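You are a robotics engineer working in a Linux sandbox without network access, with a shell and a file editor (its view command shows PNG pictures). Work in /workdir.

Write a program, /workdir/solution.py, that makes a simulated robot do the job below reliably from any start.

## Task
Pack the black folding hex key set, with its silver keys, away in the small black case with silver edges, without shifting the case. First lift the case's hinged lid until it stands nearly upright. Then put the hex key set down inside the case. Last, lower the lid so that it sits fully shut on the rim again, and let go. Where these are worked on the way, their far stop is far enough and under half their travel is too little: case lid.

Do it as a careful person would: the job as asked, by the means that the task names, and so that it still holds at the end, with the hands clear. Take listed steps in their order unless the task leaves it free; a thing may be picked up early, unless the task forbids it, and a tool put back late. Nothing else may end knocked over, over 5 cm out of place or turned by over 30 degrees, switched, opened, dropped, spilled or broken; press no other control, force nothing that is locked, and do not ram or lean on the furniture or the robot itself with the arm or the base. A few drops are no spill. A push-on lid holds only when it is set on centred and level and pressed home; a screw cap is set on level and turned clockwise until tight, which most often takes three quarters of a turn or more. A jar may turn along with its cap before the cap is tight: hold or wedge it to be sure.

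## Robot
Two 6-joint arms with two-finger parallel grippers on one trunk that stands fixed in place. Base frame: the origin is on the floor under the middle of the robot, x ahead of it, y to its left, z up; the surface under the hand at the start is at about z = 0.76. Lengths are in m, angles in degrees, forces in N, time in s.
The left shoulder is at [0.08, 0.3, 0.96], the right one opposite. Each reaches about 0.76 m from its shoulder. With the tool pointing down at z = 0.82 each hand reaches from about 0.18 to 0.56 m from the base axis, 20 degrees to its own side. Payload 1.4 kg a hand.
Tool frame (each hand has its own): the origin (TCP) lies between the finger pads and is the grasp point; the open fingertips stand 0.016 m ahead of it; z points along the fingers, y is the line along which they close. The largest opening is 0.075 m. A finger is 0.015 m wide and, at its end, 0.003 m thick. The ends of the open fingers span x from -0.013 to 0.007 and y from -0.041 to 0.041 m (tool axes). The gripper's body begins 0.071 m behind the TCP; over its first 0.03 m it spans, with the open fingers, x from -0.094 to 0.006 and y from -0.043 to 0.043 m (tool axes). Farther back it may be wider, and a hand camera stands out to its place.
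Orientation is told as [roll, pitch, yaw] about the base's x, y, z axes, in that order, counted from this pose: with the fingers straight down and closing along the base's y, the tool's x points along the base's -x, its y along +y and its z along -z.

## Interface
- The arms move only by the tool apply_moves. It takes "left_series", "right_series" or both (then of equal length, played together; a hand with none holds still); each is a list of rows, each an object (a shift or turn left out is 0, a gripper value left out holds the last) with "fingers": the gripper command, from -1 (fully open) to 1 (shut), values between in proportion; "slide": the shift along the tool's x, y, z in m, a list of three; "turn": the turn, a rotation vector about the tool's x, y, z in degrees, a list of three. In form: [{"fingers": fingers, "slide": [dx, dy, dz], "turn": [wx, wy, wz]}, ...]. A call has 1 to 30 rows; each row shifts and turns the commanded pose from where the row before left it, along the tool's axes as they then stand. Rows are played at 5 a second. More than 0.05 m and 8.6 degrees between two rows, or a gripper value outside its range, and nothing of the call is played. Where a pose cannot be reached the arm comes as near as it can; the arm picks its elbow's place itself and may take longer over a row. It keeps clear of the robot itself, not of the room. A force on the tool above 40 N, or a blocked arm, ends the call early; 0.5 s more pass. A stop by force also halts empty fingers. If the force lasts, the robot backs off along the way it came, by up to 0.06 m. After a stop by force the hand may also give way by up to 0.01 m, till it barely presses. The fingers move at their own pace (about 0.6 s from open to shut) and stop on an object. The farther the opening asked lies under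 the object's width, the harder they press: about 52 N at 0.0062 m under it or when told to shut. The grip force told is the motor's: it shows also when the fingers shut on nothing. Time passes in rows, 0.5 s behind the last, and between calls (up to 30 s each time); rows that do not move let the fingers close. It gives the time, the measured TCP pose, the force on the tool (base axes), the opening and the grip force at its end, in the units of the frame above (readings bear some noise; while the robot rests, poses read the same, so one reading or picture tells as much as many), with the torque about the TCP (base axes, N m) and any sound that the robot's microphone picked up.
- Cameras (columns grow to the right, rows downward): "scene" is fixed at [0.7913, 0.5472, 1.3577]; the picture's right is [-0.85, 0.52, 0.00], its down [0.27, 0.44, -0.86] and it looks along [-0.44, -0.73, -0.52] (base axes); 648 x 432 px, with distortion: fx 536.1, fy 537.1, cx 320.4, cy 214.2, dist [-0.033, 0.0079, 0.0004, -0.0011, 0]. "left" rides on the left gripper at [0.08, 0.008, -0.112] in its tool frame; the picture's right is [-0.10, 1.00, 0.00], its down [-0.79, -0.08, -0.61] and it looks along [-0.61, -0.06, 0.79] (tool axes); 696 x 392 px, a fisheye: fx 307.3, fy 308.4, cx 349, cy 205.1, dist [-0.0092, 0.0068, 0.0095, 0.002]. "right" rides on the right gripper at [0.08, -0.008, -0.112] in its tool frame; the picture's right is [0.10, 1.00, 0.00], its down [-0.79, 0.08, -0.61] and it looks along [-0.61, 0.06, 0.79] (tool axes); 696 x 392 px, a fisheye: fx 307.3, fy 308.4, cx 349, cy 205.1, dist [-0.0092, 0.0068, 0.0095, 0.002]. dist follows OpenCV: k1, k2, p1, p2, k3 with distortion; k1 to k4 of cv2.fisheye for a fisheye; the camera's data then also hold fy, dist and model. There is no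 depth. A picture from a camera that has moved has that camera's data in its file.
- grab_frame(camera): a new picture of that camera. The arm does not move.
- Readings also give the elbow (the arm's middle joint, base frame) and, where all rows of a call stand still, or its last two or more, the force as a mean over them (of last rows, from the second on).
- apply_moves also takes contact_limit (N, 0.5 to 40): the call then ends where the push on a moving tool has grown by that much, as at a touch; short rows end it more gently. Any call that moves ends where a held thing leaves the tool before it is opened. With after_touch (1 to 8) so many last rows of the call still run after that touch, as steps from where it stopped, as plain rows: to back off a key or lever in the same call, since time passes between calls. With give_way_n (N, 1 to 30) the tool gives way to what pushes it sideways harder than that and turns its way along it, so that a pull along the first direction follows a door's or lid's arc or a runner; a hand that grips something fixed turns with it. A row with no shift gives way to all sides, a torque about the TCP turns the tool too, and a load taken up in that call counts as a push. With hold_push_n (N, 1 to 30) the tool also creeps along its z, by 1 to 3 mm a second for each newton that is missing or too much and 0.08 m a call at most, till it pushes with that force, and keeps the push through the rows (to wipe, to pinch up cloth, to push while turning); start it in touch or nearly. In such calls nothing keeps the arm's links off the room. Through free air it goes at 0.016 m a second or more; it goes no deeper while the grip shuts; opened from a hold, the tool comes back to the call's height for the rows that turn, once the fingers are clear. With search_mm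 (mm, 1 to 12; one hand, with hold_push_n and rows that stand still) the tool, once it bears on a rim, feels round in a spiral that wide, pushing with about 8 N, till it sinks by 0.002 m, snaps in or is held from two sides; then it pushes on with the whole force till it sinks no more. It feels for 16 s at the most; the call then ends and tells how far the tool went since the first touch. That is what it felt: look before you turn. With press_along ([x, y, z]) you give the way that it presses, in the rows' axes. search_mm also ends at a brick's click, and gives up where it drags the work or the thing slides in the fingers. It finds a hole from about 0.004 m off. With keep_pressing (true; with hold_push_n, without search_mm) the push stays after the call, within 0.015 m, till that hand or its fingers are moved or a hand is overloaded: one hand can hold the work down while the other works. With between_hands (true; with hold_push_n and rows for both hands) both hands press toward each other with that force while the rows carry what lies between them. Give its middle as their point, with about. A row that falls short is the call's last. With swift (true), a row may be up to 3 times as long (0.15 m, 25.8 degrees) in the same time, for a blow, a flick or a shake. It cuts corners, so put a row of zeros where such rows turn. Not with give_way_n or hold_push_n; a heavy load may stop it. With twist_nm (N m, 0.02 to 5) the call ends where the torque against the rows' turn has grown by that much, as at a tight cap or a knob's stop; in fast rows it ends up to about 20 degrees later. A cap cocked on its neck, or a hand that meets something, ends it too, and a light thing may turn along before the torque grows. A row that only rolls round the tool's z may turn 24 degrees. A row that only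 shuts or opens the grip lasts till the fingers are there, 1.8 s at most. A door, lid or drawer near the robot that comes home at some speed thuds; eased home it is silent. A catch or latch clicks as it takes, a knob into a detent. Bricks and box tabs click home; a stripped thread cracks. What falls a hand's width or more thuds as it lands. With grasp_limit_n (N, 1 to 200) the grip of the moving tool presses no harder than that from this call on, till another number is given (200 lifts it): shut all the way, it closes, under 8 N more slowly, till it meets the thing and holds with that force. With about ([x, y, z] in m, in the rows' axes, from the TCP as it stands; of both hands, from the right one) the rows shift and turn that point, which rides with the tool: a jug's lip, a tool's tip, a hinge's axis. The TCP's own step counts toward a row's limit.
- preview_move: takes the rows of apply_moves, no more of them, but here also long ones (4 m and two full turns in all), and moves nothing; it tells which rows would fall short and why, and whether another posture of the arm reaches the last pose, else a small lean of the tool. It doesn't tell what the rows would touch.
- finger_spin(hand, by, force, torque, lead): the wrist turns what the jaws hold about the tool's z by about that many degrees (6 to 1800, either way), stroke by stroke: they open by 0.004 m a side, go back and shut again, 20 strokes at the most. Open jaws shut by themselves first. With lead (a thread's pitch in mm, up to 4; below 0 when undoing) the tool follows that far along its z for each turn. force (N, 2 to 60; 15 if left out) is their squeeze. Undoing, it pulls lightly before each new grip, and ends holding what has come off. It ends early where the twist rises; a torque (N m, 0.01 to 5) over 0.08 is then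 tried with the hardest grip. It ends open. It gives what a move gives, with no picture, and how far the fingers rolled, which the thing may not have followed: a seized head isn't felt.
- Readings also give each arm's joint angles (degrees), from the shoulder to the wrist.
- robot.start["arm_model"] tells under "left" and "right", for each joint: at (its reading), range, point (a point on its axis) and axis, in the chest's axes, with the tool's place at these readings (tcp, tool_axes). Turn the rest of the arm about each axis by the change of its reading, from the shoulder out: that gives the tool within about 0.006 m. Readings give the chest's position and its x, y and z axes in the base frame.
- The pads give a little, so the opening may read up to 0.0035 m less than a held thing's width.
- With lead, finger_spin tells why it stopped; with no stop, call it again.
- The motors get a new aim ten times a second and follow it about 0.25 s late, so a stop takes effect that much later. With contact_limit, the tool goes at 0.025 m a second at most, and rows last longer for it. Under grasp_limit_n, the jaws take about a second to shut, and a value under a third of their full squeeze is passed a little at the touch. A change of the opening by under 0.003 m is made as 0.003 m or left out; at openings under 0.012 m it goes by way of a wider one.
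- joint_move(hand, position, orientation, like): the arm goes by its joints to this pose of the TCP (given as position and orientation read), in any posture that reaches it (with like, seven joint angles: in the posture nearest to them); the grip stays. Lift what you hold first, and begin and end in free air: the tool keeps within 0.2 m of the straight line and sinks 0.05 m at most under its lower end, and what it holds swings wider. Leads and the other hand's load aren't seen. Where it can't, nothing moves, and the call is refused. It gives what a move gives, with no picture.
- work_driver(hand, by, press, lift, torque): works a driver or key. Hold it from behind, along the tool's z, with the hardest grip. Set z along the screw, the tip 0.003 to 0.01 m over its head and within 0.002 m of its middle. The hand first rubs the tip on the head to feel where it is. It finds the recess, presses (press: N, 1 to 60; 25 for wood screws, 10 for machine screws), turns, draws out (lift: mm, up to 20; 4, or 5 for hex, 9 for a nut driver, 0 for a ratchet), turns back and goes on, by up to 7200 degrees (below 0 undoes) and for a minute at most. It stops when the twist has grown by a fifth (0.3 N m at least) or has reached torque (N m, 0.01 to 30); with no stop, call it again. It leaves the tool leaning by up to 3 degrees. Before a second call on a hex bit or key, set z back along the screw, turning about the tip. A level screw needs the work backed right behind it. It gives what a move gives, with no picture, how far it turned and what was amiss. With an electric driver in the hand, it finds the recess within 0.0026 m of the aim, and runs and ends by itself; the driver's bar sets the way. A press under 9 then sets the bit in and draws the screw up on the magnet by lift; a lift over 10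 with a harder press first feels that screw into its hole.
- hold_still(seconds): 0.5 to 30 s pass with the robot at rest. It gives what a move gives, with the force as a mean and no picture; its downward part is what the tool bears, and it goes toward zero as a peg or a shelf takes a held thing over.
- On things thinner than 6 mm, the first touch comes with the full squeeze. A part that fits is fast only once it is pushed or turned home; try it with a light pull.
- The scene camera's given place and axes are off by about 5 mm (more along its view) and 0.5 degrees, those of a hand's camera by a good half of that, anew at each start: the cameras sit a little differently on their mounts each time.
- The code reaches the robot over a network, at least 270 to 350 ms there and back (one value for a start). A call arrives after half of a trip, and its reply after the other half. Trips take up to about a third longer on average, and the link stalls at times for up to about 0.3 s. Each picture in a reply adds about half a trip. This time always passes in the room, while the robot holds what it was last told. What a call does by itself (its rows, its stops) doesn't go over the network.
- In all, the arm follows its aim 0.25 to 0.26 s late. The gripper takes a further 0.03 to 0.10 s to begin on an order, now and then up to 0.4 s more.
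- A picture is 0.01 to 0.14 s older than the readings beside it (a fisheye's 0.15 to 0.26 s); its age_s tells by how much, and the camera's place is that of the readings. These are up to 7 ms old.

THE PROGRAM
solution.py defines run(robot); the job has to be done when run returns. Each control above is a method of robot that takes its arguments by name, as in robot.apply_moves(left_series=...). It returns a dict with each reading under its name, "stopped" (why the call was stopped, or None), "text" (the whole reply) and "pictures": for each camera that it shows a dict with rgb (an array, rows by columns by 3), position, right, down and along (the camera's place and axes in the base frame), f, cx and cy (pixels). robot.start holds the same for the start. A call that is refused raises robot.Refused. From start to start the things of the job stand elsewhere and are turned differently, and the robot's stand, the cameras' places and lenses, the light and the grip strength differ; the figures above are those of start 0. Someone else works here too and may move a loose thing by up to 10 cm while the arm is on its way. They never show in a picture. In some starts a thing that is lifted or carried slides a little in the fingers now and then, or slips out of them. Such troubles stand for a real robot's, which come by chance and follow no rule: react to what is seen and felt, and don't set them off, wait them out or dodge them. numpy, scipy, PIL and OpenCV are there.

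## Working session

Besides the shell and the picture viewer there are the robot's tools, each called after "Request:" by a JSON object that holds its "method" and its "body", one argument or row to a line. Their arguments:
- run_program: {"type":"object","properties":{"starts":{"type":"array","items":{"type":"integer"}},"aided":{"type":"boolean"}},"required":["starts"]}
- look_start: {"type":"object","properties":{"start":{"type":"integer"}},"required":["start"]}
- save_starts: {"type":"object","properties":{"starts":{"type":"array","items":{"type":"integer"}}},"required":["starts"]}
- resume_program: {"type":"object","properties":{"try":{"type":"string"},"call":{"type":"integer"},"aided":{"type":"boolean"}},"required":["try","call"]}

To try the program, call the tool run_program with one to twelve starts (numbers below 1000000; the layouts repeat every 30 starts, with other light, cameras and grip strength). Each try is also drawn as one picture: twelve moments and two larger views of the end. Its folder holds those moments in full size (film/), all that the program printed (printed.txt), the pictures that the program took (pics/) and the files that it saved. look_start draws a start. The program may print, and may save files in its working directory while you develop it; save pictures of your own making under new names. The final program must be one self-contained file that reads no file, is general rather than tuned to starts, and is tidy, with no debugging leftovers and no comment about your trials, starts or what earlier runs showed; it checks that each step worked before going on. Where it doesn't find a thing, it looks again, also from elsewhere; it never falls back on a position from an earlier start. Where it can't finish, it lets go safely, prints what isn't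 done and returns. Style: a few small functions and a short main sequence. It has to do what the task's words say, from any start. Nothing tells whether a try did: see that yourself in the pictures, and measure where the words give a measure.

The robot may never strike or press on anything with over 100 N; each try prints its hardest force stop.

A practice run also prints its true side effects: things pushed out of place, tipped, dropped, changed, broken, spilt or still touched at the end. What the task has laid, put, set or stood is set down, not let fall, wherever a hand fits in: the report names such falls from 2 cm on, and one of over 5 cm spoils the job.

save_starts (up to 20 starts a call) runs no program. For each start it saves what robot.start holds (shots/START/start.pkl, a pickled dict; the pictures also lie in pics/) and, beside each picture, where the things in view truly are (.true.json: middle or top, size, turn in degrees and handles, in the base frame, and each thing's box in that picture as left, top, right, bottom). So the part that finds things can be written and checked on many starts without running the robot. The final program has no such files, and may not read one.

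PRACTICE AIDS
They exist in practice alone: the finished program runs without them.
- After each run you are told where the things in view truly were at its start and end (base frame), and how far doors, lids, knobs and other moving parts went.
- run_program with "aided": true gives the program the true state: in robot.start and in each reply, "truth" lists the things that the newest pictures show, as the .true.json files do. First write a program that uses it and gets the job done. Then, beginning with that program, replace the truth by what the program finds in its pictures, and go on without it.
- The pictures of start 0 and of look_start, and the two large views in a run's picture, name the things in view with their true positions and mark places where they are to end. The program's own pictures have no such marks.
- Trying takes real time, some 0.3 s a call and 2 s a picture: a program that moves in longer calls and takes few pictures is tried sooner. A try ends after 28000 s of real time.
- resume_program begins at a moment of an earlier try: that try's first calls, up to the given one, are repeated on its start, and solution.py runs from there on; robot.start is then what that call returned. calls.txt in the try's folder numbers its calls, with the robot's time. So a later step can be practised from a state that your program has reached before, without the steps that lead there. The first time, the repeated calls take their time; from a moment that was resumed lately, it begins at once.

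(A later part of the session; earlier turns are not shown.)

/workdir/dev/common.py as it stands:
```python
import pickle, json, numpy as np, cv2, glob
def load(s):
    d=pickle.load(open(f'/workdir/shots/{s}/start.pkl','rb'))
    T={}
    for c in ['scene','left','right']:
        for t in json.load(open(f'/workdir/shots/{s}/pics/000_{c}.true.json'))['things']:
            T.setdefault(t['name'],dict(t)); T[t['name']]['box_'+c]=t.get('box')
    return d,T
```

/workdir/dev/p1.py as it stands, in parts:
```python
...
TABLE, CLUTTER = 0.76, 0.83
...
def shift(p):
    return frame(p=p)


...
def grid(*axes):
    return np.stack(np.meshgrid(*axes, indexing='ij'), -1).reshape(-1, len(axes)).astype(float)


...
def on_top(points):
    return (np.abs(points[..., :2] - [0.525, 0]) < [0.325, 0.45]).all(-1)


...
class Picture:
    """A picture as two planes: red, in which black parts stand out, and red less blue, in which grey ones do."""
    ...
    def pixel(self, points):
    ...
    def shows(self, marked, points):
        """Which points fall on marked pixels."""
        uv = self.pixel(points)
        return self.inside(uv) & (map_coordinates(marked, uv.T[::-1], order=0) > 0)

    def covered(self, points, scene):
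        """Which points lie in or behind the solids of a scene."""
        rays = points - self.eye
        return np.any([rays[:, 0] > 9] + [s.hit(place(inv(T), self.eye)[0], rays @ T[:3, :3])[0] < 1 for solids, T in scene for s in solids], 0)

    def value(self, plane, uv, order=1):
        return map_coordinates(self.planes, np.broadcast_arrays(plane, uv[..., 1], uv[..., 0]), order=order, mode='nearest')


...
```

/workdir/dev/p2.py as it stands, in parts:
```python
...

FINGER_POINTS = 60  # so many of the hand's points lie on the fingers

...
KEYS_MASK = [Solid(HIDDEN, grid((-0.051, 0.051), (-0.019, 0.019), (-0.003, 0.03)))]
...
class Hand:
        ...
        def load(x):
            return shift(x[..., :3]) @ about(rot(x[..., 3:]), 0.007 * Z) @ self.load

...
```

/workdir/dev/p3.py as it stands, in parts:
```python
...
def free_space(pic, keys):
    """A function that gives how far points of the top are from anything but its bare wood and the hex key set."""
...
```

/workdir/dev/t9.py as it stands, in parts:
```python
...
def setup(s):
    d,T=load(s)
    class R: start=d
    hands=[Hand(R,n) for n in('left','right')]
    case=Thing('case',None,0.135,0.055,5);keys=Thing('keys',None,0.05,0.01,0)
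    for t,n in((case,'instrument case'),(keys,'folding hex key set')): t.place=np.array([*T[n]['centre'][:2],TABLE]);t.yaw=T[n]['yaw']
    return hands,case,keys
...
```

```bash
cd /workdir; cat dev/p3.py
```

```text
# ---------------------------------------------------------------- plans

OPEN, SHUT = 86.0, -3.0
PINCH_GAP, PICK_GAP, RELEASE_GAP = 0.034, 0.05, 0.039
HOVER, RAISED = shift(0.015 * Z), shift(0.045 * Z)
GRASPS = np.array([[-0.037, -55, -1, -22], [0.037, 55, 1, 22]])
PLACINGS = np.array([[-90, -52, -180, -0.03, -0.02], [270, 52, 180, 0.03, 0.02]])
NO_PLAN = 10


def clearance(case, points, angle):
    """How far points are from the case and its lid; negative inside them."""
    gaps = []
    for T, low, high in ((case.pose, 0, RIM), (case.pose @ hinged(angle), RIM, LID_TOP)):
        d = np.abs(place(inv(T), points) - (low + high) / 2 * Z) - [*HALF, (high - low) / 2]
        gaps.append(norm(over(d), axis=-1) + np.minimum(d.max(-1), 0))
    return np.minimum(*gaps)


def lift_needed(case, points, margin, outside):
    """How far points, in the open case's frame, must be raised to be reached straight from above with this margin."""
    u, v = np.abs(points[..., 0]) - HALF[0], points[..., 1]
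    wall = np.maximum(u, np.abs(v) - HALF[1])
    level = np.where(wall < -0.004 - margin, FLOOR, np.where(wall < 0.002 + margin, RIM + margin, outside))
    lid = (u < 0.002 + margin) & (v > HINGE[1] - 0.08 * np.cos(np.radians(case.angle)) - margin) & (v < 0.06 + margin)
    return (np.where(lid, 0.172 + margin, level) - points[..., 2]).max(-1)


def stand_gap(points):
    return np.maximum(points[..., 0] - 0.215, points[..., 2] - 0.905)


def room(case, points):
    """How far points are from all that a travelling hand must keep clear of."""
    return np.minimum.reduce([clearance(case, points, case.angle), points[..., 2] - CLUTTER, stand_gap(points)])


def lowness(points):
    """A cost for hand points that come down among the other things on the top, or near the robot's stand."""
    lowest = points[..., 2].min(-1)
    return 20 * over(CLUTTER + 0.01 - lowest) + 2000 * over(TABLE + 0.02 - lowest) + 2000 * over(-stand_gap(points).min(-1))


def pointing(hand, target, heading, pitch, roll):
    """Tool axes for a heading that is counted from the line from the arm's base to the target."""
    way = target - hand.root
    return rot(Z, np.degrees(np.arctan2(way[1], way[0])) + heading) @ rot(Y, 90 + pitch) @ rot(Z, roll)


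def plan_path(hand, goal, case):
    """Joint angles that lead to the goal through free air: the arm is raised on the way as little as will do."""
    lifts = grid((0, 4, 8, 12, 17, 23, 30, 40), (0, 0.7, 1.2, -0.5))
    raised = lifts[:, :1] * (np.outer(lifts[:, 1], [0, 0, 1, 0, 0, 0]) - [0, 1, 0, 0, 0, 0])
    corners = [hand.read + 0 * raised, hand.read + raised, goal + raised, goal + 0 * raised]
    paths = np.concatenate([np.linspace(a, b, n, axis=1) for a, b, n in zip(corners, corners[1:], (12, 30, 12))], 1)
    at = place(hand.pose(paths), hand.points())
    free = room(case, at)
    wanted = np.minimum(*(free[:, [i]] + 0.5 * norm(at - at[:, [i]], axis=-1) for i in (0, -1))).clip(max=0.035)
    best = (1000 * over(wanted - free - 0.002).max((1, 2)) + 5 * strain(paths[:, 11:-11]).max(1) + lifts[:, 0] / 4).argmin()
    return [corner[best] for corner in corners[1:]] if best else [goal]


def plan_view(hand, thing, case, near):
    """Joint angles from which the hand's camera has the whole thing in view, close to the joint angles near."""
    middle, points = thing.place + (thing.height + 0.0003 * thing.angle * (thing is case)) * Z, hand.points()
    best = 0.16 + thing.size * 0.75 + 0.0005 * thing.angle * (thing is case)

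    def pose(x):
        R = pointing(hand, middle, *x[..., :3].T)
        return frame(R, middle - (R @ (hand.mount[:3, 3] + x[..., 3:] * [-0.29, 0, 0.96])[..., None])[..., 0])

    def cost(x):
        q, at = hand.joints(pose(x)), place(pose(x), points)
        return strain(q) + 300 * over(0.04 - room(case, at).min(-1)) + 15 * (x[:, 3] - best) + (norm(q - near, axis=1) / 70) ** 2 + (over(55 - x[:, 1]) / 20) ** 2

    return hand.joints(pose(cheapest(cost, [-60, 25, -100, best], [60, 88, 100, best + 0.15], 1000)[1]))


class LidWork:
    """A way to turn the lid: a point of the fingertips stays on a point of the lid, while the hand turns by a share of the lid's angle.

    The fingers pinch the tab from its sides; or, shut, they hook the tab from below, lift the lid's underside or push its top.
    The numbers are the hand's heading, pitch and roll, that share, which corner of the fingertips touches and where.
    """
    RANGES = {'pinch': ([-8, -88, 0, -0.5, -1, 0], [8, 88, 0, 1, 1, 0]),
              'hook': ([-85, -5, -113, -0.3, -1, 0], [85, 60, 113, 0.7, 1, 0]),
              'lift': ([-85, -15, -113, -0.3, -1, -0.062], [85, 85, 113, 0.7, 1, 0.062]),
              'push': ([-85, 0, -113, -0.3, -1, -0.058], [85, 90, 113, 0.7, 1, 0.058])}
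    SPOTS = {'pinch': [-0.04, -0.04, 0.1105], 'hook': [-0.04, -0.04, 0.097], 'lift': [0, -0.025, 0.088], 'push': [0, -0.024, 0.113]}
    OUTWARD = {'pinch': [0, -0.5, 0.7], 'hook': [0, -1, -0.2], 'lift': [0, -1, -0.3], 'push': [0, 0, 1.5]}

    def __init__(self, kind, hand, case, start, goal):
        self.kind, self.hand, self.case, self.start, self.goal = kind, hand, case, start, goal
        self.gap = PINCH_GAP if kind == 'pinch' else 0
        self.cost, self.numbers = cheapest(self.costs, *self.RANGES[kind], 1000)
        self.numbers[4] = np.copysign(1, self.numbers[4])

    def adjust(self):
        """Fits the plan to the newest measure of the case."""
        self.start = self.case.angle
        self.cost, self.numbers = cheapest(self.costs, *around(self.numbers, *self.RANGES[self.kind]), 300)

    def contact(self, x):
        """The tool's axes at the start and the point of the fingertips."""
        if self.kind == 'pinch':
            R = rot(Z, self.case.yaw + x[..., 0]) @ rot(X, x[..., 1]) @ rot(Y, 180) @ rot(Z, np.where(x[..., 4] < 0, -90, 90))
            return R, np.array([0.0045, 0, 0.013])
        return pointing(self.hand, self.case.place, *x[..., :3].T), np.where(x[..., 4:5] < 0, [-0.0055, 0, 0.0135], [0.0045, 0, 0.0135])

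    def pose(self, angle, away=0.0, x=None):
        """The tool's pose at an angle of the lid, drawn back from the contact by a distance.

        A pinched tab is led a little outside its arc: pushing it toward the hinge would tip the light case.
        """
        x = self.numbers if x is None else x
        (R, tip), lid = self.contact(x), self.case.pose @ hinged(angle)
        R = rot(-lid[:3, 0], x[..., 3] * (angle - self.start)) @ R
        slack = 0.004 * np.sin(np.radians(angle)) * min(abs(angle - self.start) / 6, 1) * (self.kind == 'pinch')
        spot = place(lid, self.SPOTS[self.kind] + x[..., 5:] * X - slack * Y).reshape(x.shape[:-1] + (3,))
        back = unit(lid[:3, :3] @ self.OUTWARD[self.kind] - R[..., 2])
        return frame(R, spot - (R @ tip[..., None])[..., 0] + away * back)

    def progress(self):
        """The lid's angle that goes with where the hand is."""
        angles = np.arange(-6, 95.0)
        return angles[np.argmin([norm((self.pose(a) - self.hand.pose())[:3, 3]) for a in angles])]

    def costs(self, x):
        points, first, last = hand_points(self.gap), over(self.start), over(self.goal)
        wanted = np.minimum(0.12 * norm(points - self.contact(x)[1][..., None, :], axis=-1) - 0.004, 0.008)
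        costs = []
        for angle, away in [(first, 0.04), (first, 0.02), (last, 0.035)] + [(a, 0) for a in np.linspace(first, last, 5)]:
            T = self.pose(angle, away, x)
            at, axes = place(T, points), (self.case.pose @ hinged(angle))[:3, :3].T @ T[:, :3, :3]
            clash = over(wanted - clearance(self.case, at, angle)).max(-1)
            costs.append(strain(self.hand.joints(T)) + lowness(at) + 2000 * clash + self.awkward(axes, x))
        return np.max(costs, 0) + 0.5 * np.mean(costs, 0) + 0.3 * x[:, 3] ** 2 + 0.3 * (x[:, 5] / 0.05) ** 2

    def awkward(self, axes, x):
        """How badly the tool's axes, given in the lid's frame, suit the contact."""
        if self.kind == 'pinch':
            corner = unit(axes[:, :, 0] + axes[:, :, 2]) @ unit(Y - Z)
            return 1 + 3 * (self.goal > 60) + 1.2 * (1 - corner) ** 2 + 100 * over(0.1 - corner) + 0.5 * (x[:, 0] / 8) ** 2
        if self.kind == 'hook':
            return 2 + 10 * over(-axes[:, 2, 2] - 0.1) ** 2 + 10 * over(-axes[:, 2, 0] - 0.1) ** 2 + 3 * over(0.6 - axes[:, 1, 2])
        return 2 * over(0.6 - axes[:, 2, 2] * (1 if self.kind == 'lift' else -1)) ** 2


def plan_lid(hands, case, goal, tried):
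    """The first stroke of the easiest way to turn the lid to the goal in one or two; ways tried again and again give place."""
    def strokes(start, end):
        suits = {'pinch': end > 20, 'hook': start < end < 60, 'lift': 15 < start < end, 'push': end < start}
        return [LidWork(kind, hand, case, start, end) for kind in suits if suits[kind] for hand in hands]

    half = 0.55 * goal + 0.45 * case.angle
    rest = min(work.cost for work in strokes(half, goal)) + 0.5
    works = [work for work in strokes(case.angle, goal) + strokes(case.angle, half) if work.cost < NO_PLAN]
    if not works:
        raise Setback('the lid is out of reach')
    return min(works, key=lambda work: work.cost + rest * (work.goal != goal) + over(tried.count((work.kind, work.hand)) - 1))


def grasp(x):
    """The tool in the hex key set's frame, for: the place along the set, the tilt toward an end and which way round."""
    R = rot(Y, 180 + x[..., 1]) @ rot(Z, np.where(x[..., 2] < 0, 180, 0))
    return frame(R, x[..., :1] * X + 0.0135 * Z - R @ [-0.001, 0, 0.007])


def pick_pose(lying, roll, x):
    """The tool for a grasp of the set that lies so; a fourth number leans it sideways."""
    lift = 0.022 * np.abs(np.sin(np.radians(x[..., 3:4]))) + place(rolled(roll), KEYS_MIDDLE)[0, 2] - KEYS_MIDDLE[2]
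    return lying @ shift(lift * Z) @ about(rot(X, x[..., 3]), KEYS_MIDDLE) @ grasp(x)


def held(roll, x):
    """The pose of the hex key set in the tool's frame, once the fingers have shut on it."""
    return inv(grasp(x)) @ about(rot(X, roll), KEYS_MIDDLE)


def pick_cost(hand, case, lying, roll, x):
    T = pick_pose(lying, roll, x)
    at = place(T, hand_points(PICK_GAP))
    blocked, heights = over(lift_needed(case, place(inv(case.pose), at), 0.008, -1)), at[..., 2] - lying[..., 2:3, 3]
    body = heights[:, FINGER_POINTS:].min(-1)
    sunk = over(-heights.min(-1)) + 0.03 * over(0.035 - body) + over(0.012 - body)
    reach = np.maximum(strain(hand.joints(T)), strain(hand.joints(RAISED @ T)))
    return reach + 10 * (blocked > 0) + 100 * blocked + 2000 * sunk + (x[..., 3] / 20) ** 2 + 0.2 * (x[..., 0] / 0.036) ** 2


def placing(case, load, x):
    """The tool when the set is as deep in the case as it gets, the tool over the rim before that, and what it costs.

    The numbers are the set's heading, slope and roll, and where its middle is in the case. It must come to lie flat:
    so it is neither askew, nor left leaning on a wall, nor tipped on end over a finger that lies under it.
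    """
    lying = frame(rot(Z, x[:, 0]) @ rot(Y, x[:, 1]) @ rot(X, x[:, 2]), x[:, 3:5] @ [X, Y]) @ shift(-KEYS_MIDDLE)
    T = lying @ inv(load)
    keys, own = place(lying, KEYS_POINTS), place(T, hand_points(RELEASE_GAP))
    tight, easy = (np.maximum(lift_needed(case, keys, m + 0.001, 0.2), lift_needed(case, own, m, 0.04)) for m in (0.003, 0.007))
    lowest, askew = keys[np.arange(len(x)), keys[..., 2].argmin(1)], np.abs(np.sin(np.radians(x[:, 0])))
    fall, free_fall = tight - FLOOR - 0.01, tight + lowest[:, 2] - FLOOR
    space = HALF[0] - 0.004 + lowest[:, 0] * np.sign(lying[:, 0, 0] * x[:, 1])
    leaning = over(np.abs(x[:, 1]) - 30) * (0.6 * over(0.08 - space) + 5 * over(free_fall - 0.03)) + 8 * over(askew - 0.15) + 60 * over(askew - 0.33)
    tipping = np.clip(tight + T[:, 2, 3] - 0.07, 0, 0.02) * over(np.abs(T[:, 2, 1]) - 0.3) * np.abs(inv(load)[..., 0, 3])
    cost = 60 * fall + 40 * free_fall + 400 * over(fall - 0.04) + 25 * np.minimum(easy - tight, 0.04) + leaning + 1e5 * tipping
    down, above = (case.pose @ shift(lift[:, None] * Z) @ T for lift in (tight, np.maximum(tight, RIM + 0.012 - lowest[:, 2])))
    return down, above, cost + 0.4 * (x[:, 2] / 90) ** 2 + lowness(place(down, hand_points(RELEASE_GAP)[FINGER_POINTS:]))


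def placing_cost(hand, case, load, x):
    down, above, cost = placing(case, load, x)
    return cost + np.maximum(strain(hand.joints(down)), strain(hand.joints(HOVER @ above)))


def best_hand(hands, cost, *bounds):
    """The least cost(hand, numbers), its numbers and its hand."""
    return min(((*cheapest(lambda x: cost(hand, x), *bounds), hand) for hand in hands), key=lambda plan: plan[0])


def plan_pick(hands, keys, case):
    """The cost, the numbers and the hand of the grasp from which the set can best be put into the case."""
    def cost(hand, x):
        return pick_cost(hand, case, keys.pose, keys.angle, x) + placing_cost(hand, case, held(keys.angle, x), x[:, 4:])

    return best_hand(hands, cost, *np.c_[GRASPS, PLACINGS], 40000)


def free_space(pic, keys):
    """A function that gives how far points of the top are from anything but its bare wood and the hex key set."""
    cells = grid(np.arange(200) * 0.004, np.arange(200) * 0.004 - 0.4, [TABLE])
    wood, uv = pic.shows(pic.wood, cells), pic.pixel(cells)
    tint = pic.value(1, uv) / (pic.value(0, uv) + 1)
    usual = np.quantile(tint[norm(cells - keys.place, axis=1) < 0.09], 0.7)
    bare = wood & (tint > 0.72 * usual) | pic.covered(cells, [(KEYS_MASK, keys.pose @ shift(0.004 * k)) for k in (X, -X, Y, -Y)])
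    space = 0.004 * distance_transform_edt(bare.reshape(200, 200))
    return lambda points: map_coordinates(space, np.moveaxis((points - cells[0])[..., :2] / 0.004, -1, 0), order=1)


def plan_regrasp(hands, keys, case, pic):
    """How to lay the set on a bare place from which it is best put into the case: the whole cost, the hand, the grasp and the place."""
    space = free_space(pic, keys)

    def lying(x):
        return frame(rot(Z, x[..., 6]), keys.place + x[..., 4:6] @ [X, Y])

    def packing(hand, x):
        return placing_cost(hand, case, held(keys.angle, x), x[:, 4:])

    def moving(hand, x):
        free = space(place(lying(x), KEYS_POINTS)).min(-1)
        there = pick_cost(hand, case, lying(x), keys.angle, x[:, :4] * [1, 1, 1, 0]) + pick_cost(second, case, lying(x), keys.angle, wanted)
        return pick_cost(hand, case, keys.pose, keys.angle, x) + there + 1000 * over(0.04 - free) + 30 * over(0.07 - free) + 5 * norm(x[:, 4:6], axis=1)

    last_cost, wanted, second = best_hand(hands, packing, *np.c_[GRASPS * [1, 0.6, 1, 0], PLACINGS], 40000)
    first_cost, x, first = best_hand(hands, moving, *np.c_[GRASPS, np.outer([-1, 1], [0.3, 0.3, 180])], 20000)
    return first_cost + last_cost, first, x, lying(x)
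```

```bash
cd /workdir; cat dev/p4.py; cat dev/d1.py; cat dev/build.py
```

```text
# ---------------------------------------------------------------- the job

LID_ANGLES = [0, 12, 25, 40, 55, 70, 84]
ROLLS = [0, 90, -90, 180]


class Bench:
    """The two hands and the two things, with the ways to get about and to look for them."""

    def __init__(self, robot):
        self.robot, self.hands = robot, [Hand(robot, name) for name in ('left', 'right')]
        self.case = Thing('case', lambda T, a: [(BODY, T), (LID, T @ hinged(a))], 0.135, 0.055, 5)
        self.keys = Thing('hex key set', lambda T, a: [(KEYS, T @ rolled(a))], 0.05, 0.01, 0)
        self.tried, self.alarms = [], 0  # in the present step: the strokes begun, and the close looks that failed

    def travel(self, hand, goal):
        """Takes a hand to joint angles, once the other one is out of the way."""
        for mover, q in [(other, PARKED) for other in self.hands if other is not hand] + [(hand, goal)]:
            if norm(mover.aim - q) > 0.1:
                for corner in [q] if self.case.place is None else plan_path(mover, q, self.case):
                    mover.jump(corner)

    def park(self):
        self.travel(self.hands[1], PARKED)

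    def hiding(self, thing):
        """What stands in the way of a look at a thing."""
        if thing is self.case:
            return []
        return [([slab(HIDDEN, (0, RIM), 0.004)], self.case.pose), ([slab(HIDDEN, (RIM, LID_TOP), 0.004)], self.case.pose @ hinged(self.case.angle))]

    def views(self):
        """Pictures to search, with their doubt and mask: of the whole scene, then of the hands' cameras from several places."""
        self.park()
        yield Picture(self.robot.grab_frame(camera='scene')['pictures']['scene']), 0.5, []
        for shoulder, elbow, pitch in ((-5, 95, 45), (20, 65, 50)):
            for heading in (45, 20):
                for hand in self.hands:
                    self.travel(hand, np.array([-hand.side * heading, shoulder, elbow, pitch, 0, 0]))
                    yield hand.picture(), hand.doubt, hand.mask()

    def spot(self, thing, pic, doubt, mask):
        """Searches one picture for a thing."""
        score, x = max((thing.search(pic, angle, doubt, mask + self.hiding(thing)) for angle in thing.angles), key=lambda result: result[0])
        if score < (0.55 if thing is self.case else 0.68):
            return False
        thing.place, thing.yaw, thing.angle = x[:3], x[3], x[7]
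        return True

    def find(self, thing):
        if not any(self.spot(thing, *view) for view in self.views()):
            raise Setback(f'the {thing.name} was not found')

    def survey(self, hand, thing, near=None):
        """Measures a thing with a hand's camera; if it has gone from its place, finds it anew and has the step start again."""
        self.travel(hand, plan_view(hand, thing, self.case, hand.read if near is None else near))
        if (hand.look(thing, 0.012, thing.angles, self.hiding(thing)) or 0) < SEEN:
            self.find(thing)
            raise Setback(f'the {thing.name} was not where it had been')

    def confirm(self, hand, thing):
        """Measures a thing once more from close by. Less is asked of such a look each time that it has sent the hand back."""
        score = hand.look(thing, 0.003, [thing.angle], self.hiding(thing))
        if score is not None and score < SEEN - 0.12 * self.alarms:
            self.alarms += 1
            raise Setback(f'the {thing.name} was not clearly seen from close by')

    def recover(self):
        """Notes a lost load, frees the fingers and draws the hands back from their work."""
        for hand in self.hands:
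            if hand.load is not None and hand.gap < 0.012:
                hand.load, self.keys.angles = None, ROLLS
            if hand.load is None and 0.012 < hand.gap < PINCH_GAP:
                hand.grip(PINCH_GAP)
            while hand.way_out:
                hand.move(hand.way_out.pop(), 0.01)


def find_things(bench):
    for thing in bench.case, bench.keys:
        if thing.place is None:
            bench.find(thing)
    return True


def swing(work):
    """Carries the lid along its arc in steps, each one aimed a little beyond where the hand has got to."""
    case, hand = work.case, work.hand
    for _ in range(int(abs(work.goal - case.angle) / 6) + 5):
        angle = case.angle + np.clip(work.goal - case.angle, -6, 6)
        hand.way_out = [work.pose(angle, 0.035)]
        hand.move(work.pose(angle), 0.003)
        case.angle = over(work.progress())
        if abs(work.goal - case.angle) < 1.5:
            return


def turn_lid(bench, goal, tolerance):
    """Turns the lid toward the goal in one stroke; tells whether it is then seen to be there."""
    case = bench.case
    work = plan_lid(bench.hands, case, goal, bench.tried)
    hand = work.hand
    bench.tried.append((work.kind, hand))
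    hand.grip(WIDE)
    bench.survey(hand, case, hand.joints(work.pose(case.angle)))
    if abs(case.angle - work.start) > 10:
        return abs(case.angle - over(goal)) < tolerance
    work = LidWork(work.kind, hand, case, case.angle, work.goal)
    if work.cost > NO_PLAN:
        raise Setback('the lid is out of reach')
    hand.grip(work.gap)
    bench.travel(hand, hand.joints(work.pose(case.angle, 0.04)))
    hand.way_out = [hand.pose()]
    for away in (0.025, 0.013):
        hand.move(work.pose(case.angle, away))
        bench.confirm(hand, case)
        work.adjust()
    hand.move(work.pose(case.angle, 0.007), 0.004, tries=2)
    hand.move(work.pose(case.angle, -0.001), 0.003)
    case.angles = LID_ANGLES
    if work.kind == 'pinch':
        hand.grip(0, force=12)
        if not 0.016 < hand.gap < 0.024:
            raise Setback('the fingers missed the tab')
    swing(work)
    bench.recover()
    bench.survey(hand, case)
    return abs(case.angle - over(goal)) < tolerance


def pick_keys(bench):
    """Takes the hex key set up with the hand and the grasp that suit the case best."""
    case, keys = bench.case, bench.keys
    find_things(bench)
    (_, x), hand = min(((plan_pick(hand, keys, case), hand) for hand in bench.hands), key=lambda plan: plan[0][0])
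    hand.grip(WIDE)
    bench.survey(hand, keys, hand.joints(pick_pose(keys, x)))
    _, x = plan_pick(hand, keys, case)
    if pick_cost(hand, keys, case, x[None])[0] > NO_PLAN:
        raise Setback('the hex key set is out of reach')
    hand.grip(PICK_GAP)
    bench.travel(hand, hand.joints(shift(0.05 * Z) @ pick_pose(keys, x)))
    hand.way_out = [hand.pose()]
    for height in (0.04, 0.025):
        hand.move(shift(height * Z) @ pick_pose(keys, x), tries=2)
        bench.confirm(hand, keys)
    hand.move(pick_pose(keys, x), 0.004, tries=2)
    hand.grip(0, force=40)
    if not 0.015 < hand.gap < 0.036:
        raise Setback('the fingers missed the hex key set')
    hand.load, hand.taken_at, keys.place = held(keys, x), hand.pose(), None
    bench.recover()
    return hand


def put_keys(bench):
    """Lowers the hex key set into the case and lets go; tells whether it is then gone from the top."""
    case = bench.case
    hand = next((hand for hand in bench.hands if hand.load is not None), None) or pick_keys(bench)

    def plan(bounds):
        hand.look_at_load()
        x = cheapest(lambda x: placing_cost(hand, case, hand.load, x), *bounds, 10000)[1]
        down, above, _ = placing(case, hand.load, x[None])
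        if strain(hand.joints(np.r_[down, above])).max() > NO_PLAN:
            raise Setback('the case is out of reach')
        return x, down[0], above[0]

    x, down, above = plan(PLACINGS)
    bench.survey(hand, case, hand.joints(above))
    x, down, above = plan(PLACINGS)
    bench.travel(hand, hand.joints(HOVER @ above))
    for pose in HOVER, np.eye(4):
        hand.move(pose @ above, tries=2)
        bench.confirm(hand, case)
        x, down, above = plan(around(x, *PLACINGS))
    hand.move(above, 0.004, tries=2)
    hand.way_out = [HOVER @ above]
    hand.move(down, 0.004)
    hand.grip(RELEASE_GAP)
    hand.load, bench.keys.angles = None, ROLLS
    bench.recover()
    return not bench.spot(bench.keys, *next(bench.views()))


def attempt(bench, task, step, *arguments):
    """Repeats a step until it has been seen to work."""
    bench.tried, bench.alarms = [], 0
    for _ in range(8):
        try:
            bench.recover()
            if step(bench, *arguments):
                return
        except Setback as setback:
            print(f'{task}: {setback}')
    raise Unfinished(task)


def clear_hands(bench):
    """Sets what is still held down where it was taken from, and parks both hands."""
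    for hand in bench.hands:
        if hand.load is not None:
            hand.way_out = [shift(0.05 * Z) @ hand.taken_at]
            bench.travel(hand, hand.joints(hand.way_out[0]))
            hand.move(hand.taken_at, 0.004)
            hand.grip(PICK_GAP)
            hand.load = None
            bench.recover()
    bench.park()
    return True


STEPS = [('finding the things', find_things), ('opening the lid', turn_lid, OPEN, 6),
         ('putting the hex key set in', put_keys), ('shutting the lid', turn_lid, SHUT, 2.5)]


def run(robot):
    bench = Bench(robot)
    try:
        for step in STEPS:
            attempt(bench, *step)
    except Unfinished as task:
        print('not done:', task)
    attempt(bench, 'clearing the hands', clear_hands)

# ======== debugging wrapper
import pickle, time, traceback
np.set_printoptions(suppress=True,linewidth=200,formatter={'float':lambda v:f'{v:.1f}'})
VIEWS=[];LAST={};FIRST={};LOG=open('log.txt','w')
def log(*a):
    print(f"[{LAST.get('n',0)}]",*a,file=LOG,flush=True)
def draw(pic,scene,size=400,gamma=0.6,span=3,text=''):
    e=Outline(pic,scene)
    if len(e.plane)<2:
        im=cv2.resize(pic.data['rgb'][:,:,::-1].copy(),(size,size));cv2.putText(im,text,(4,14),0,0.5,(255,255,0),1);return im
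    uv,normal=e.pixels(scene);off,clear=e.offsets(uv,normal,span)
    m=(uv.min(0)+uv.max(0))/2;S=min(size*0.75/np.ptp(uv,axis=0).max(),5)
    M=np.array([[S,0,size/2-m[0]*S],[0,S,size/2-m[1]*S]])
    im=cv2.warpAffine(pic.data['rgb'][:,:,::-1].copy(),M,(size,size),flags=cv2.INTER_CUBIC)
    im=(255*(im/255.)**gamma).astype(np.uint8)
    for a,o,c in zip(uv*S+M[:,2],off,clear): cv2.circle(im,tuple(int(round(v)) for v in a),1,(0,255,0) if c>0.5 and abs(o)<1.2 else (255,0,0),-1)
    cv2.putText(im,text,(4,14),0,0.5,(255,255,0),1)
    return im
def sheet():
    ims=list(VIEWS)
    while len(ims)%6: ims.append(ims[0]*0)
    cv2.imwrite('views.png',np.vstack([np.hstack(ims[i:i+6]) for i in range(0,len(ims),6)]))
def tr(n): return LAST.get('truth',{}).get(n)
def state():
    c,l,k=tr('instrument case'),tr('case lid'),tr('folding hex key set')
    if not c or not l: return ''
    f=FIRST.setdefault('c',c)
    s=f"lid {l['now']:.0f} case {((np.array(c['centre'])-f['centre'])*1000@rot(Z,f['yaw']))} y{c['yaw']-f['yaw']:.0f}"
    if k: s+=f" hex {((np.array(k['centre'])-c['centre'])*1000@rot(Z,c['yaw']))+[0,0,45]} y{(k['yaw']-c['yaw']+180)%360-180:.0f} t{k['tilt']}"
    return s
class Spy:
    def __init__(self,robot): self.r=robot;self.start=robot.start;self.Refused=robot.Refused
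    def __getattr__(self,n):
        def f(**k):
            try: r=getattr(self.r,n)(**k)
            except self.Refused as e: LAST['n']=LAST.get('n',0)+1;log('REFUSED',n,e);raise
            LAST['n']=LAST.get('n',0)+1
            if 'truth' in r: LAST.setdefault('truth',{}).update({t['name']:t for t in r['truth']})
            if n!='grab_frame': LAST['reply']=r
            else: LAST['pic']=r['pictures'][k['camera']]
            if r.get('stopped'): log('STOP',r['stopped'])
            if 'short' in r.get('text','') or 'sound' in r.get('text','').lower(): log('TEXT',[l for l in r['text'].split('\n') if 'short' in l or 'sound' in l.lower()])
            return r
        return f
_best_fit=best_fit;FITS=[]
def best_fit(pic,model,*a,**k):
    r=_best_fit(pic,model,*a,**k);FITS.append((r[0],r[1],pic,model,a[0]));return r
def shown(tag):
    if not FITS: log(tag,'out of view',state());return
    q,x,pic,model,prior=max(FITS,key=lambda f:f[0]);others=sorted((round(f[0],2) for f in FITS),reverse=True)[1:2];FITS.clear()
    VIEWS.append(draw(pic,model(x),320,text=f"{LAST['n']} {tag} {q:.2f}"))
    d=(x-prior)*([1e3]*3+[1]*(len(x)-3))
    log(tag,f'q{q:.2f}',others,d,f'a{x[-1]:.1f}' if len(x)==8 else '',state())
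def wrap(cls,name,after):
    old=getattr(cls,name)
    def new(self,*a,**k):
        r=old(self,*a,**k);after(self,r,*a,**k);return r
    setattr(cls,name,new)
LOOKS=[];_look=Hand.look
def _keep(h,t,d,angles,others=()):
    rec=dict(hand={k:np.copy(v) if isinstance(v,np.ndarray) else v for k,v in vars(h).items() if k not in('robot','way_out')},thing=(t.name,t.place.copy(),t.yaw,t.angle),doubt=d,angles=list(angles),others=[T for _,T in others])
    r=_look(h,t,d,angles,others);rec.update(n=LAST['n'],data={k:v for k,v in LAST['pic'].items() if k!='rgb'},truth=dict(LAST.get('truth',{})),score=r,after=(t.place.copy(),t.yaw,t.angle));LOOKS.append(rec);return r
Hand.look=_keep
wrap(Hand,'look',lambda h,r,t,d,*a,**k:shown(f'{h.name[0]} {t.name[:4]} {d*1000:.0f}'))
wrap(Hand,'look_at_load',lambda h,r:shown(f'{h.name[0]} load'))
wrap(Hand,'grip',lambda h,r,g,**k:log(h.name[0],'grip',g,k,'->',h.gap,state()))
wrap(Hand,'move',lambda h,r,T,*a,**k:log('  move',(h.pose()-T)[:3,3]*1000,f'{h.gap*1000:.1f}',np.array(LAST['reply'][h.name+'_force']),state()))
wrap(Bench,'travel',lambda b,r,h,q:log(h.name[0],'travel',q.round(),(h.read-q).round(1)))
def _searched(t,r,pic,angle,doubt,mask):
    log('search',t.name,angle,f'q{r[0]:.2f}',None if r[1] is None else r[1]*[1e3,1e3,1e3,1,1,1,1,1])
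    if r[1] is not None: VIEWS.append(draw(pic,t.model(pic.eye,mask)(r[1]),320,text=f"{LAST['n']} search {r[0]:.2f}"))
wrap(Thing,'search',_searched)
_plan_lid=plan_lid
def plan_lid(*a):
    w=_plan_lid(*a);log('plan',w.kind,w.hand.name,f'{w.cost:.1f}',w.goal,w.numbers);return w
_plan_pick=plan_pick
def plan_pick(h,k,c):
    r=_plan_pick(h,k,c);log('pickplan',h.name,f'{r[0]:.1f}',r[1]*[1e3,1,1,1,1,1,1,1e3,1e3]);return r
_placing=placing
def placing(case,load,x):
    r=_placing(case,load,x)
    if len(x)==1:
        L=inv(case.pose)@r[0][0]@load;s=f"{x[0]*[1,1,1,1e3,1e3]} low {place(L,KEYS_POINTS)[:,2].min()*1e3:.0f} mid {place(L,KEYS_MIDDLE)[0]*1e3}"
        if LAST.get('pl')!=s: log('placing',s);LAST['pl']=s
    return r
JL=[]
def _jl(kind):
    def f(h,r,*a,**k): JL.append((h.name,kind,h.aim.copy(),h.read.copy(),np.array(a[0][-1] if kind=='f' else a[0]),np.r_[LAST['reply'][h.name+'_force'],LAST['reply'][h.name+'_wrist_torque']],h.gap,h.load is not None))
    return f
wrap(Hand,'follow',_jl('f'));wrap(Hand,'jump',_jl('j'))
_print=print
def print(*a,**k):
    if 'file' not in k: log('SAY',*a)
    if 'file' in k or 'not done' in str(a[0]) or 'Trace' in str(a[0]) or 'File' in str(a[0]): _print(*a,**k)
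_run=run
def run(robot):
    try: _run(Spy(robot))
    except Exception: print(traceback.format_exc()[-600:])
    log('end',state());sheet();pickle.dump(JL,open('joints.pkl','wb'));pickle.dump(LOOKS,open('looks.pkl','wb'))
import sys,re
out=''
for f in sys.argv[1:]:
    out+=re.sub(r'^from (vis|models|find|arm|plan|core) import \*\n','',open('/workdir/dev/'+f+'.py').read(),flags=re.M)+'\n'
open('/workdir/solution.py','w').write(out)
```

```bash
cd /workdir; cat dev/t20.py; cat dev/t9.py; cat dev/t10.py; cat dev/sl.py; ls shots | wc -l; ls runs
```

```text
from t9 import *
ims=[]
for s in map(int,sys.argv[1:]):
    hands,case,keys=setup(s);case.angle=86;t=time.time();pic=Picture(load(s)[0]['pictures']['scene'])
    d=plan_pick(hands,keys,case)[0];sp=free_space(pic,keys)
    c,h,x,L=plan_regrasp(hands,keys,case,pic)
    keys.place,keys.yaw=L[:3,3],x[6]
    c2,x2,h2=plan_pick(hands,keys,case)
    down,above,pc=placing(case,held(0,x2),x2[None,4:]);kp=place(inv(case.pose)@down[0]@held(0,x2),KEYS_POINTS)
    print(s,f'direct {d:.1f} regrasp {c:.1f}',h.name[0],x*[1e3,1,1,1,1,1,1],f'then {c2:.1f}',h2.name[0],x2[:7]*[1e3,1,1,1,1,1,1],'low%.0f'%(kp[:,2].min()*1e3),f'{time.time()-t:.0f}s',flush=True)
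    im=pic.data['rgb'][:,:,::-1].copy();G=grid(np.arange(0.1,0.8,0.008),np.arange(-0.4,0.4,0.008),[TABLE])
    for p,v in zip(pic.pixel(G),sp(G)):
        if v>0.001: cv2.circle(im,tuple(p.astype(int).tolist()),0,(255,0,0) if v>0.04 else (255,255,255),-1)
    for p in pic.pixel(place(L,KEYS_POINTS)): cv2.circle(im,tuple(p.astype(int).tolist()),1,(0,255,0),-1)
    ims.append(im[80:,:480])
cv2.imwrite(f'../viz/stage{sys.argv[1]}.png',np.hstack(ims))
import sys,time; sys.path.insert(0,'/workdir/dev')
exec(''.join(open(f'/workdir/dev/p{i}.py').read() for i in(1,2,3)))
from common import load
np.set_printoptions(suppress=True,linewidth=200,formatter={'float':lambda v:f'{v:.3g}' if abs(v)>=1 else f'{v:.2f}'})
def setup(s):
    d,T=load(s)
    class R: start=d
    hands=[Hand(R,n) for n in('left','right')]
    case=Thing('case',None,0.135,0.055,5);keys=Thing('keys',None,0.05,0.01,0)
    for t,n in((case,'instrument case'),(keys,'folding hex key set')): t.place=np.array([*T[n]['centre'][:2],TABLE]);t.yaw=T[n]['yaw']
    return hands,case,keys
if __name__=='__main__':
  for s in range(int(sys.argv[1]),int(sys.argv[2])):
    hands,case,keys=setup(s);out=f'{s:2d}';t=time.time()
    for a,g in((0,OPEN),(84,SHUT)):
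        case.angle=a
        try: w=plan_lid(hands,case,g);out+=f' |{w.kind} {w.hand.name[0]} {w.cost:.1f} {w.goal:.0f} {w.numbers[:4].round(1)}'
        except Setback: out+=' |NONE'
    print(out,f'{time.time()-t:.0f}s')
from t9 import *
for s in range(int(sys.argv[1]),int(sys.argv[2])):
    d,T=load(s);pic=Picture(d['pictures']['scene']);out=f'{s:2d}'
    case=Thing('case',lambda T,a:[(BODY,T),(LID,T@hinged(a))],0.135,0.055,5);keys=Thing('keys',lambda T,a:[(KEYS,T@rolled(a))],0.05,0.01,0)
    others=[]
    for t,n in((case,'instrument case'),(keys,'folding hex key set')):
        t0=time.time();q,x=t.search(pic,0,0.5,others)
        c=T[n]['centre']
        out+=f" | {c[0]:.2f},{c[1]:.2f},{T[n]['yaw']:.0f} q{q:.2f} e{(x[:2]-c[:2])*1000} {(x[3]-T[n]['yaw']+180)%360-180:.0f} {time.time()-t0:.0f}s"
        if t is case: others=[([slab(HIDDEN,(0,LID_TOP),0.002)],frame(rot(Z,x[3]),x[:3]))]
    print(out,flush=True)
# stroke summary of a log
import sys,re,numpy as np
for f in sys.argv[1:]:
    print('==',f);L=open(f+'/log.txt').read().split('\n');cur=None;rows=[]
    def st(l):
        m=re.search(r'lid (\S+) case \[(.*?)\] y(\S+)',l)
        return m and (float(m[1]),np.array(m[2].split(),float),float(m[3]))
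    def flush():
        global cur
        if cur and cur['s']:
            s=cur['s'];a,b=s[0],s[-1]
            print(f" {cur['n']} {cur['p']} {a[0]:.0f}->{b[0]:.0f} d{(b[1]-a[1])[:2].round()} y{b[2]-a[2]:.0f} z{max(x[1][2] for x in s):.0f}",' '.join(cur['e']))
        cur=None
    for l in L:
        m=re.match(r'\[(\d+)\] plan (\w+) (\w)\w+ (\S+) (\S+) \[(.*)\]',l)
        if m:
            if cur and len(cur['s'])>2: flush()
            v=m[6].split();cur=dict(n=m[1],p=f"{m[2]} {m[3]} p{float(v[1]):.0f} g{float(m[5]):.0f}",s=[],e=[])
        elif re.match(r'\[\d+\] (CYCLE|end|Trace|search hex|pickplan)',l):
            flush()
            if 'CYCLE' in l: print(l[:24])
            elif 'end' in l or 'Trace' in l: print(l[:200])
        elif cur:
            s=st(l)
            if s: cur['s'].append(s)
            if 'SAY' in l: cur['e'].append('['+re.sub(r'stopped in row \d+ \(\w+ hand\): |; the comm.*','',l.split(': ',1)[1])[:40]+']')
    flush()
30
003_start16
004_start16
005_start14
006_start22
007_start21
008_start21
009_start3
010_start13
010_start18
011_start50
011_start8
012_start21
012_start23
013_start21
014_start21
015_start11
015_start21
015_start8
016_start21
016_start24
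016_start25
016_start3
017_start0
017_start25
017_start29
017_start9
```

View /workdir/viz/stage.png

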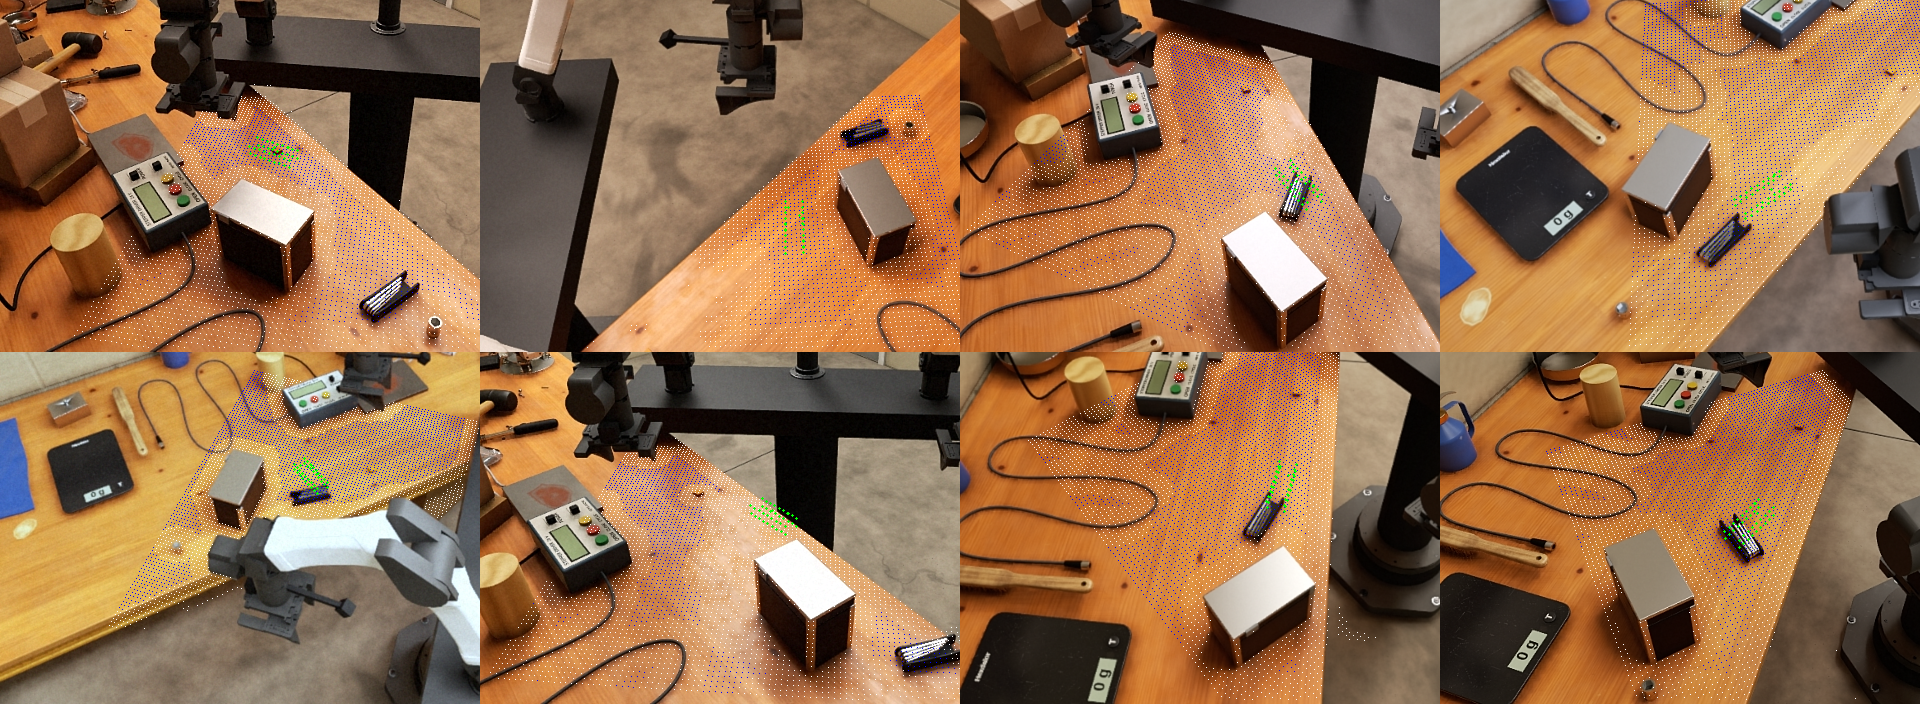

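```bash
cd /workdir/dev; export OMP_NUM_THREADS=1 OPENBLAS_NUM_THREADS=1
python3 - <<'E'
import re
s=open('p3.py').read()
old=s[s.index("def free_space"):s.index("def plan_regrasp")]
new='''def free_space(pic, keys):
    """A function that gives how far points of the top are from anything but its bare wood and the hex key set."""
    cells = grid(np.arange(200) * 0.004, np.arange(200) * 0.004 - 0.4, [TABLE])
    red, warm = pic.planes
    plain = cv2.erode(red, np.ones((2, 2))) > 0.72 * cv2.medianBlur(red.astype(np.uint8), 21)
    tint = warm / (red + 1)
    usual = np.quantile(map_coordinates(tint, pic.pixel(cells[norm(cells - keys.place, axis=1) < 0.09]).T[::-1], order=0), 0.7)
    own = pic.covered(cells, [(KEYS_MASK, keys.pose @ shift(0.005 * k)) for k in (X, -X, Y, -Y)])
    space = 0.004 * distance_transform_edt((pic.shows(pic.wood * plain * (tint > 0.6 * usual), cells) | own).reshape(200, 200))
    return lambda points: map_coordinates(space, np.moveaxis((points - cells[0])[..., :2] / 0.004, -1, 0), order=1)


'''
s=s.replace(old,new)
s=s.replace("np.outer([-1, 1], [0.3, 0.3, 180])], 20000)","np.outer([-1, 1], [0.25, 0.4, 180])], 30000)")
open('p3.py','w').write(s)
s=open('p2.py').read()
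s=s.replace("FINGER_POINTS = 60","FINGER_POINTS = 64")
open('p2.py','w').write(s)
E
(python3 t20.py 9 14 13 15 > /tmp/a.txt &  python3 t20.py 28 20 8 25 > /tmp/b.txt; wait); cat /tmp/a.txt /tmp/b.txt; python3 -c "
import cv2,numpy as np
cv2.imwrite('../viz/stage.png',np.vstack([cv2.imread('../viz/stage9.png'),cv2.imread('../viz/stage28.png')]))"
```

```text
9 direct 70.0 regrasp 13.1 l [-31.5 -36.8 1 7.56 -0.24 -0.16 -114] then 10.0 r [-36.5 15.4 -0.39 8.67 189 50.8 -1.83] low22 11s
14 direct 14.6 regrasp 5.6 l [-3.69 -36.3 0.99 -0.36 -0.17 -0.23 -99.5] then 4.8 l [-37 4.49 -0.41 -5.79 180 52 -12.7] low10 10s
13 direct 12.7 regrasp 4.6 l [1.43 -28.9 0.68 -0.73 -0.18 -0.19 -84.5] then 3.6 r [-37 -8.62 -0.40 13.3 186 51.5 -15.4] low9 12s
15 direct 14.0 regrasp 5.1 r [-4.09 -32.4 0.89 -0.02 -0.07 -0.03 35.4] then 5.0 l [37 2.07 0.49 -19 170 -51.3 -11.5] low11 10s
28 direct 51.7 regrasp 18.4 l [-36.2 -40.6 0.35 22 -0.25 -0.40 -93.6] then 11.0 r [-36.9 15.2 -0.30 17.8 189 51.5 -3.37] low22 11s
20 direct 32.9 regrasp 34.4 l [-3.45 -13 0.97 1.25 -0.03 -0.07 -81.9] then 33.5 r [16.9 39.9 -0.80 10.3 174 29.4 -1.54] low78 10s
8 direct 59.8 regrasp 50.9 r [0.67 -34.7 0.18 -6.3 -0.01 -0.01 84.8] then 49.8 l [37 33.4 0.76 -11.1 1.91 -51.2 -153] low83 12s
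25 direct 40.6 regrasp 40.8 r [-1.49 27.9 -0.54 0.83 0.01 -0.06 -150] then 39.2 r [32.3 37.6 -0.44 -1.55 171 32.9 2.06] low86 11s
```

View /workdir/viz/stage.png

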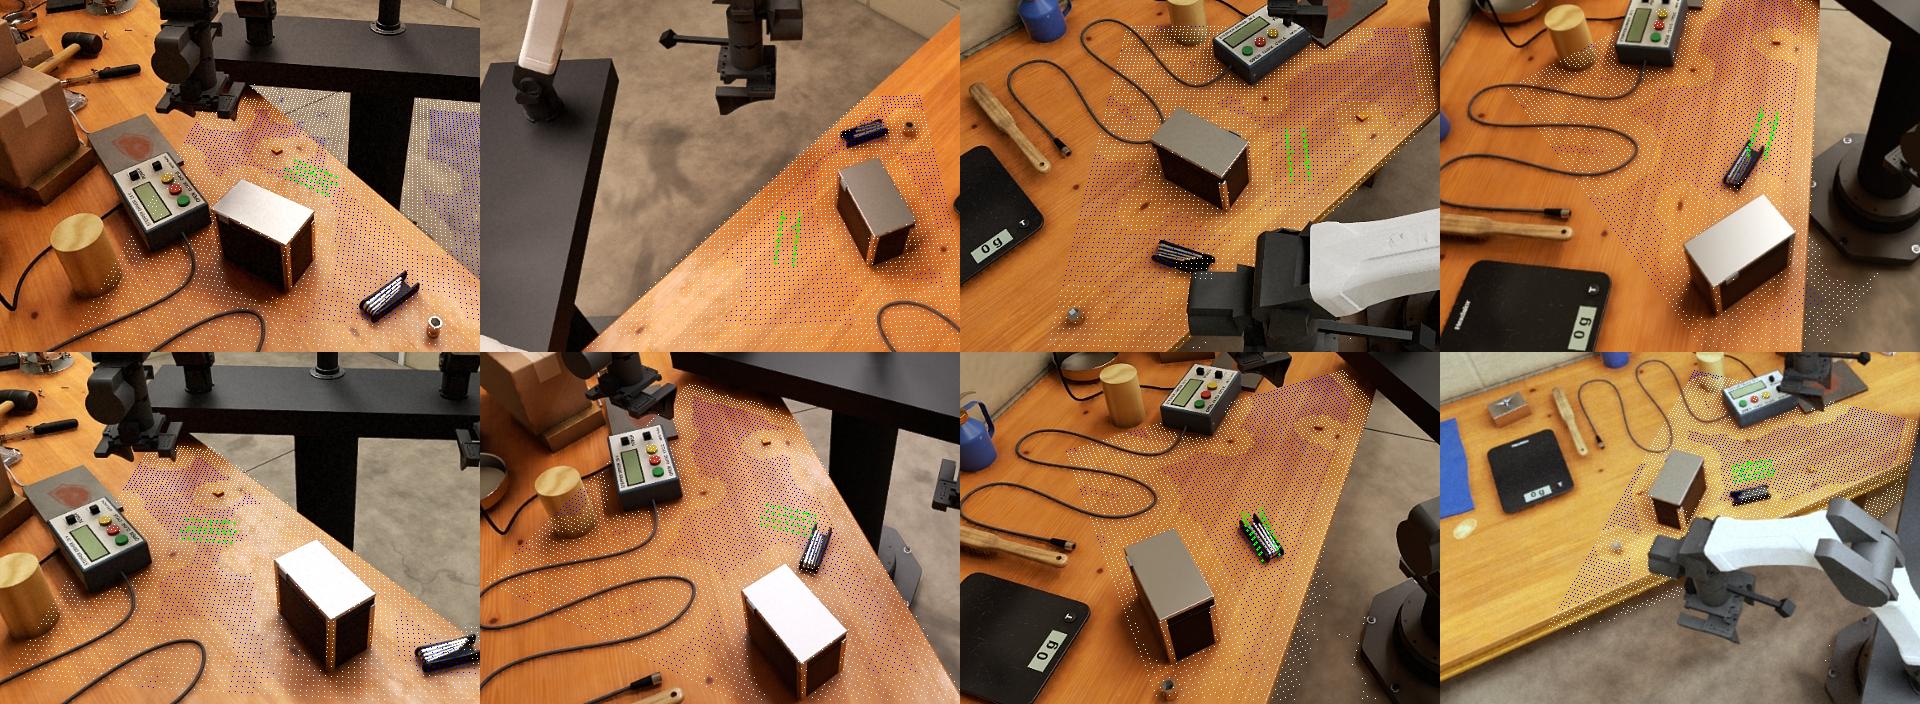

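```bash
cd /workdir/dev; export OMP_NUM_THREADS=1 OPENBLAS_NUM_THREADS=1
python3 - <<'E'
s=open('p3.py').read()
old=s[s.index("    tint = warm / (red + 1)"):s.index("    return lambda points: map_coordinates(space")]
new='''    usual = np.median(pic.value(1, pic.pixel(cells[pic.shows(pic.wood, cells) & on_top(cells)])))
    own = pic.covered(cells, [(KEYS_MASK, keys.pose @ shift(0.005 * k)) for k in (X, -X, Y, -Y)])
    space = 0.004 * distance_transform_edt((pic.shows(pic.wood * plain * (warm > 0.6 * usual), cells) | own).reshape(200, 200))
'''
s=s.replace(old,new)
open('p3.py','w').write(s)
E
cat > t21.py <<'E'
from t9 import *
ims=[]
for s in range(30):
    hands,case,keys=setup(s);pic=Picture(load(s)[0]['pictures']['scene']);sp=free_space(pic,keys)
    im=pic.data['rgb'][:,:,::-1].copy();G=grid(np.arange(0.0,0.8,0.004),np.arange(-0.4,0.4,0.004),[TABLE])
    v=sp(G)
    for p in pic.pixel(G[v>0.04]): cv2.circle(im,tuple(p.astype(int).tolist()),1,(255,0,0),-1)
    im=cv2.resize(im,(324,216),interpolation=cv2.INTER_AREA);cv2.putText(im,str(s),(4,14),0,0.5,(255,255,0),1);ims.append(im)
cv2.imwrite('../viz/stage.png',np.vstack([np.hstack(ims[i:i+6]) for i in range(0,30,6)]))
E
python3 t21.py
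```

```text
(no output)
```

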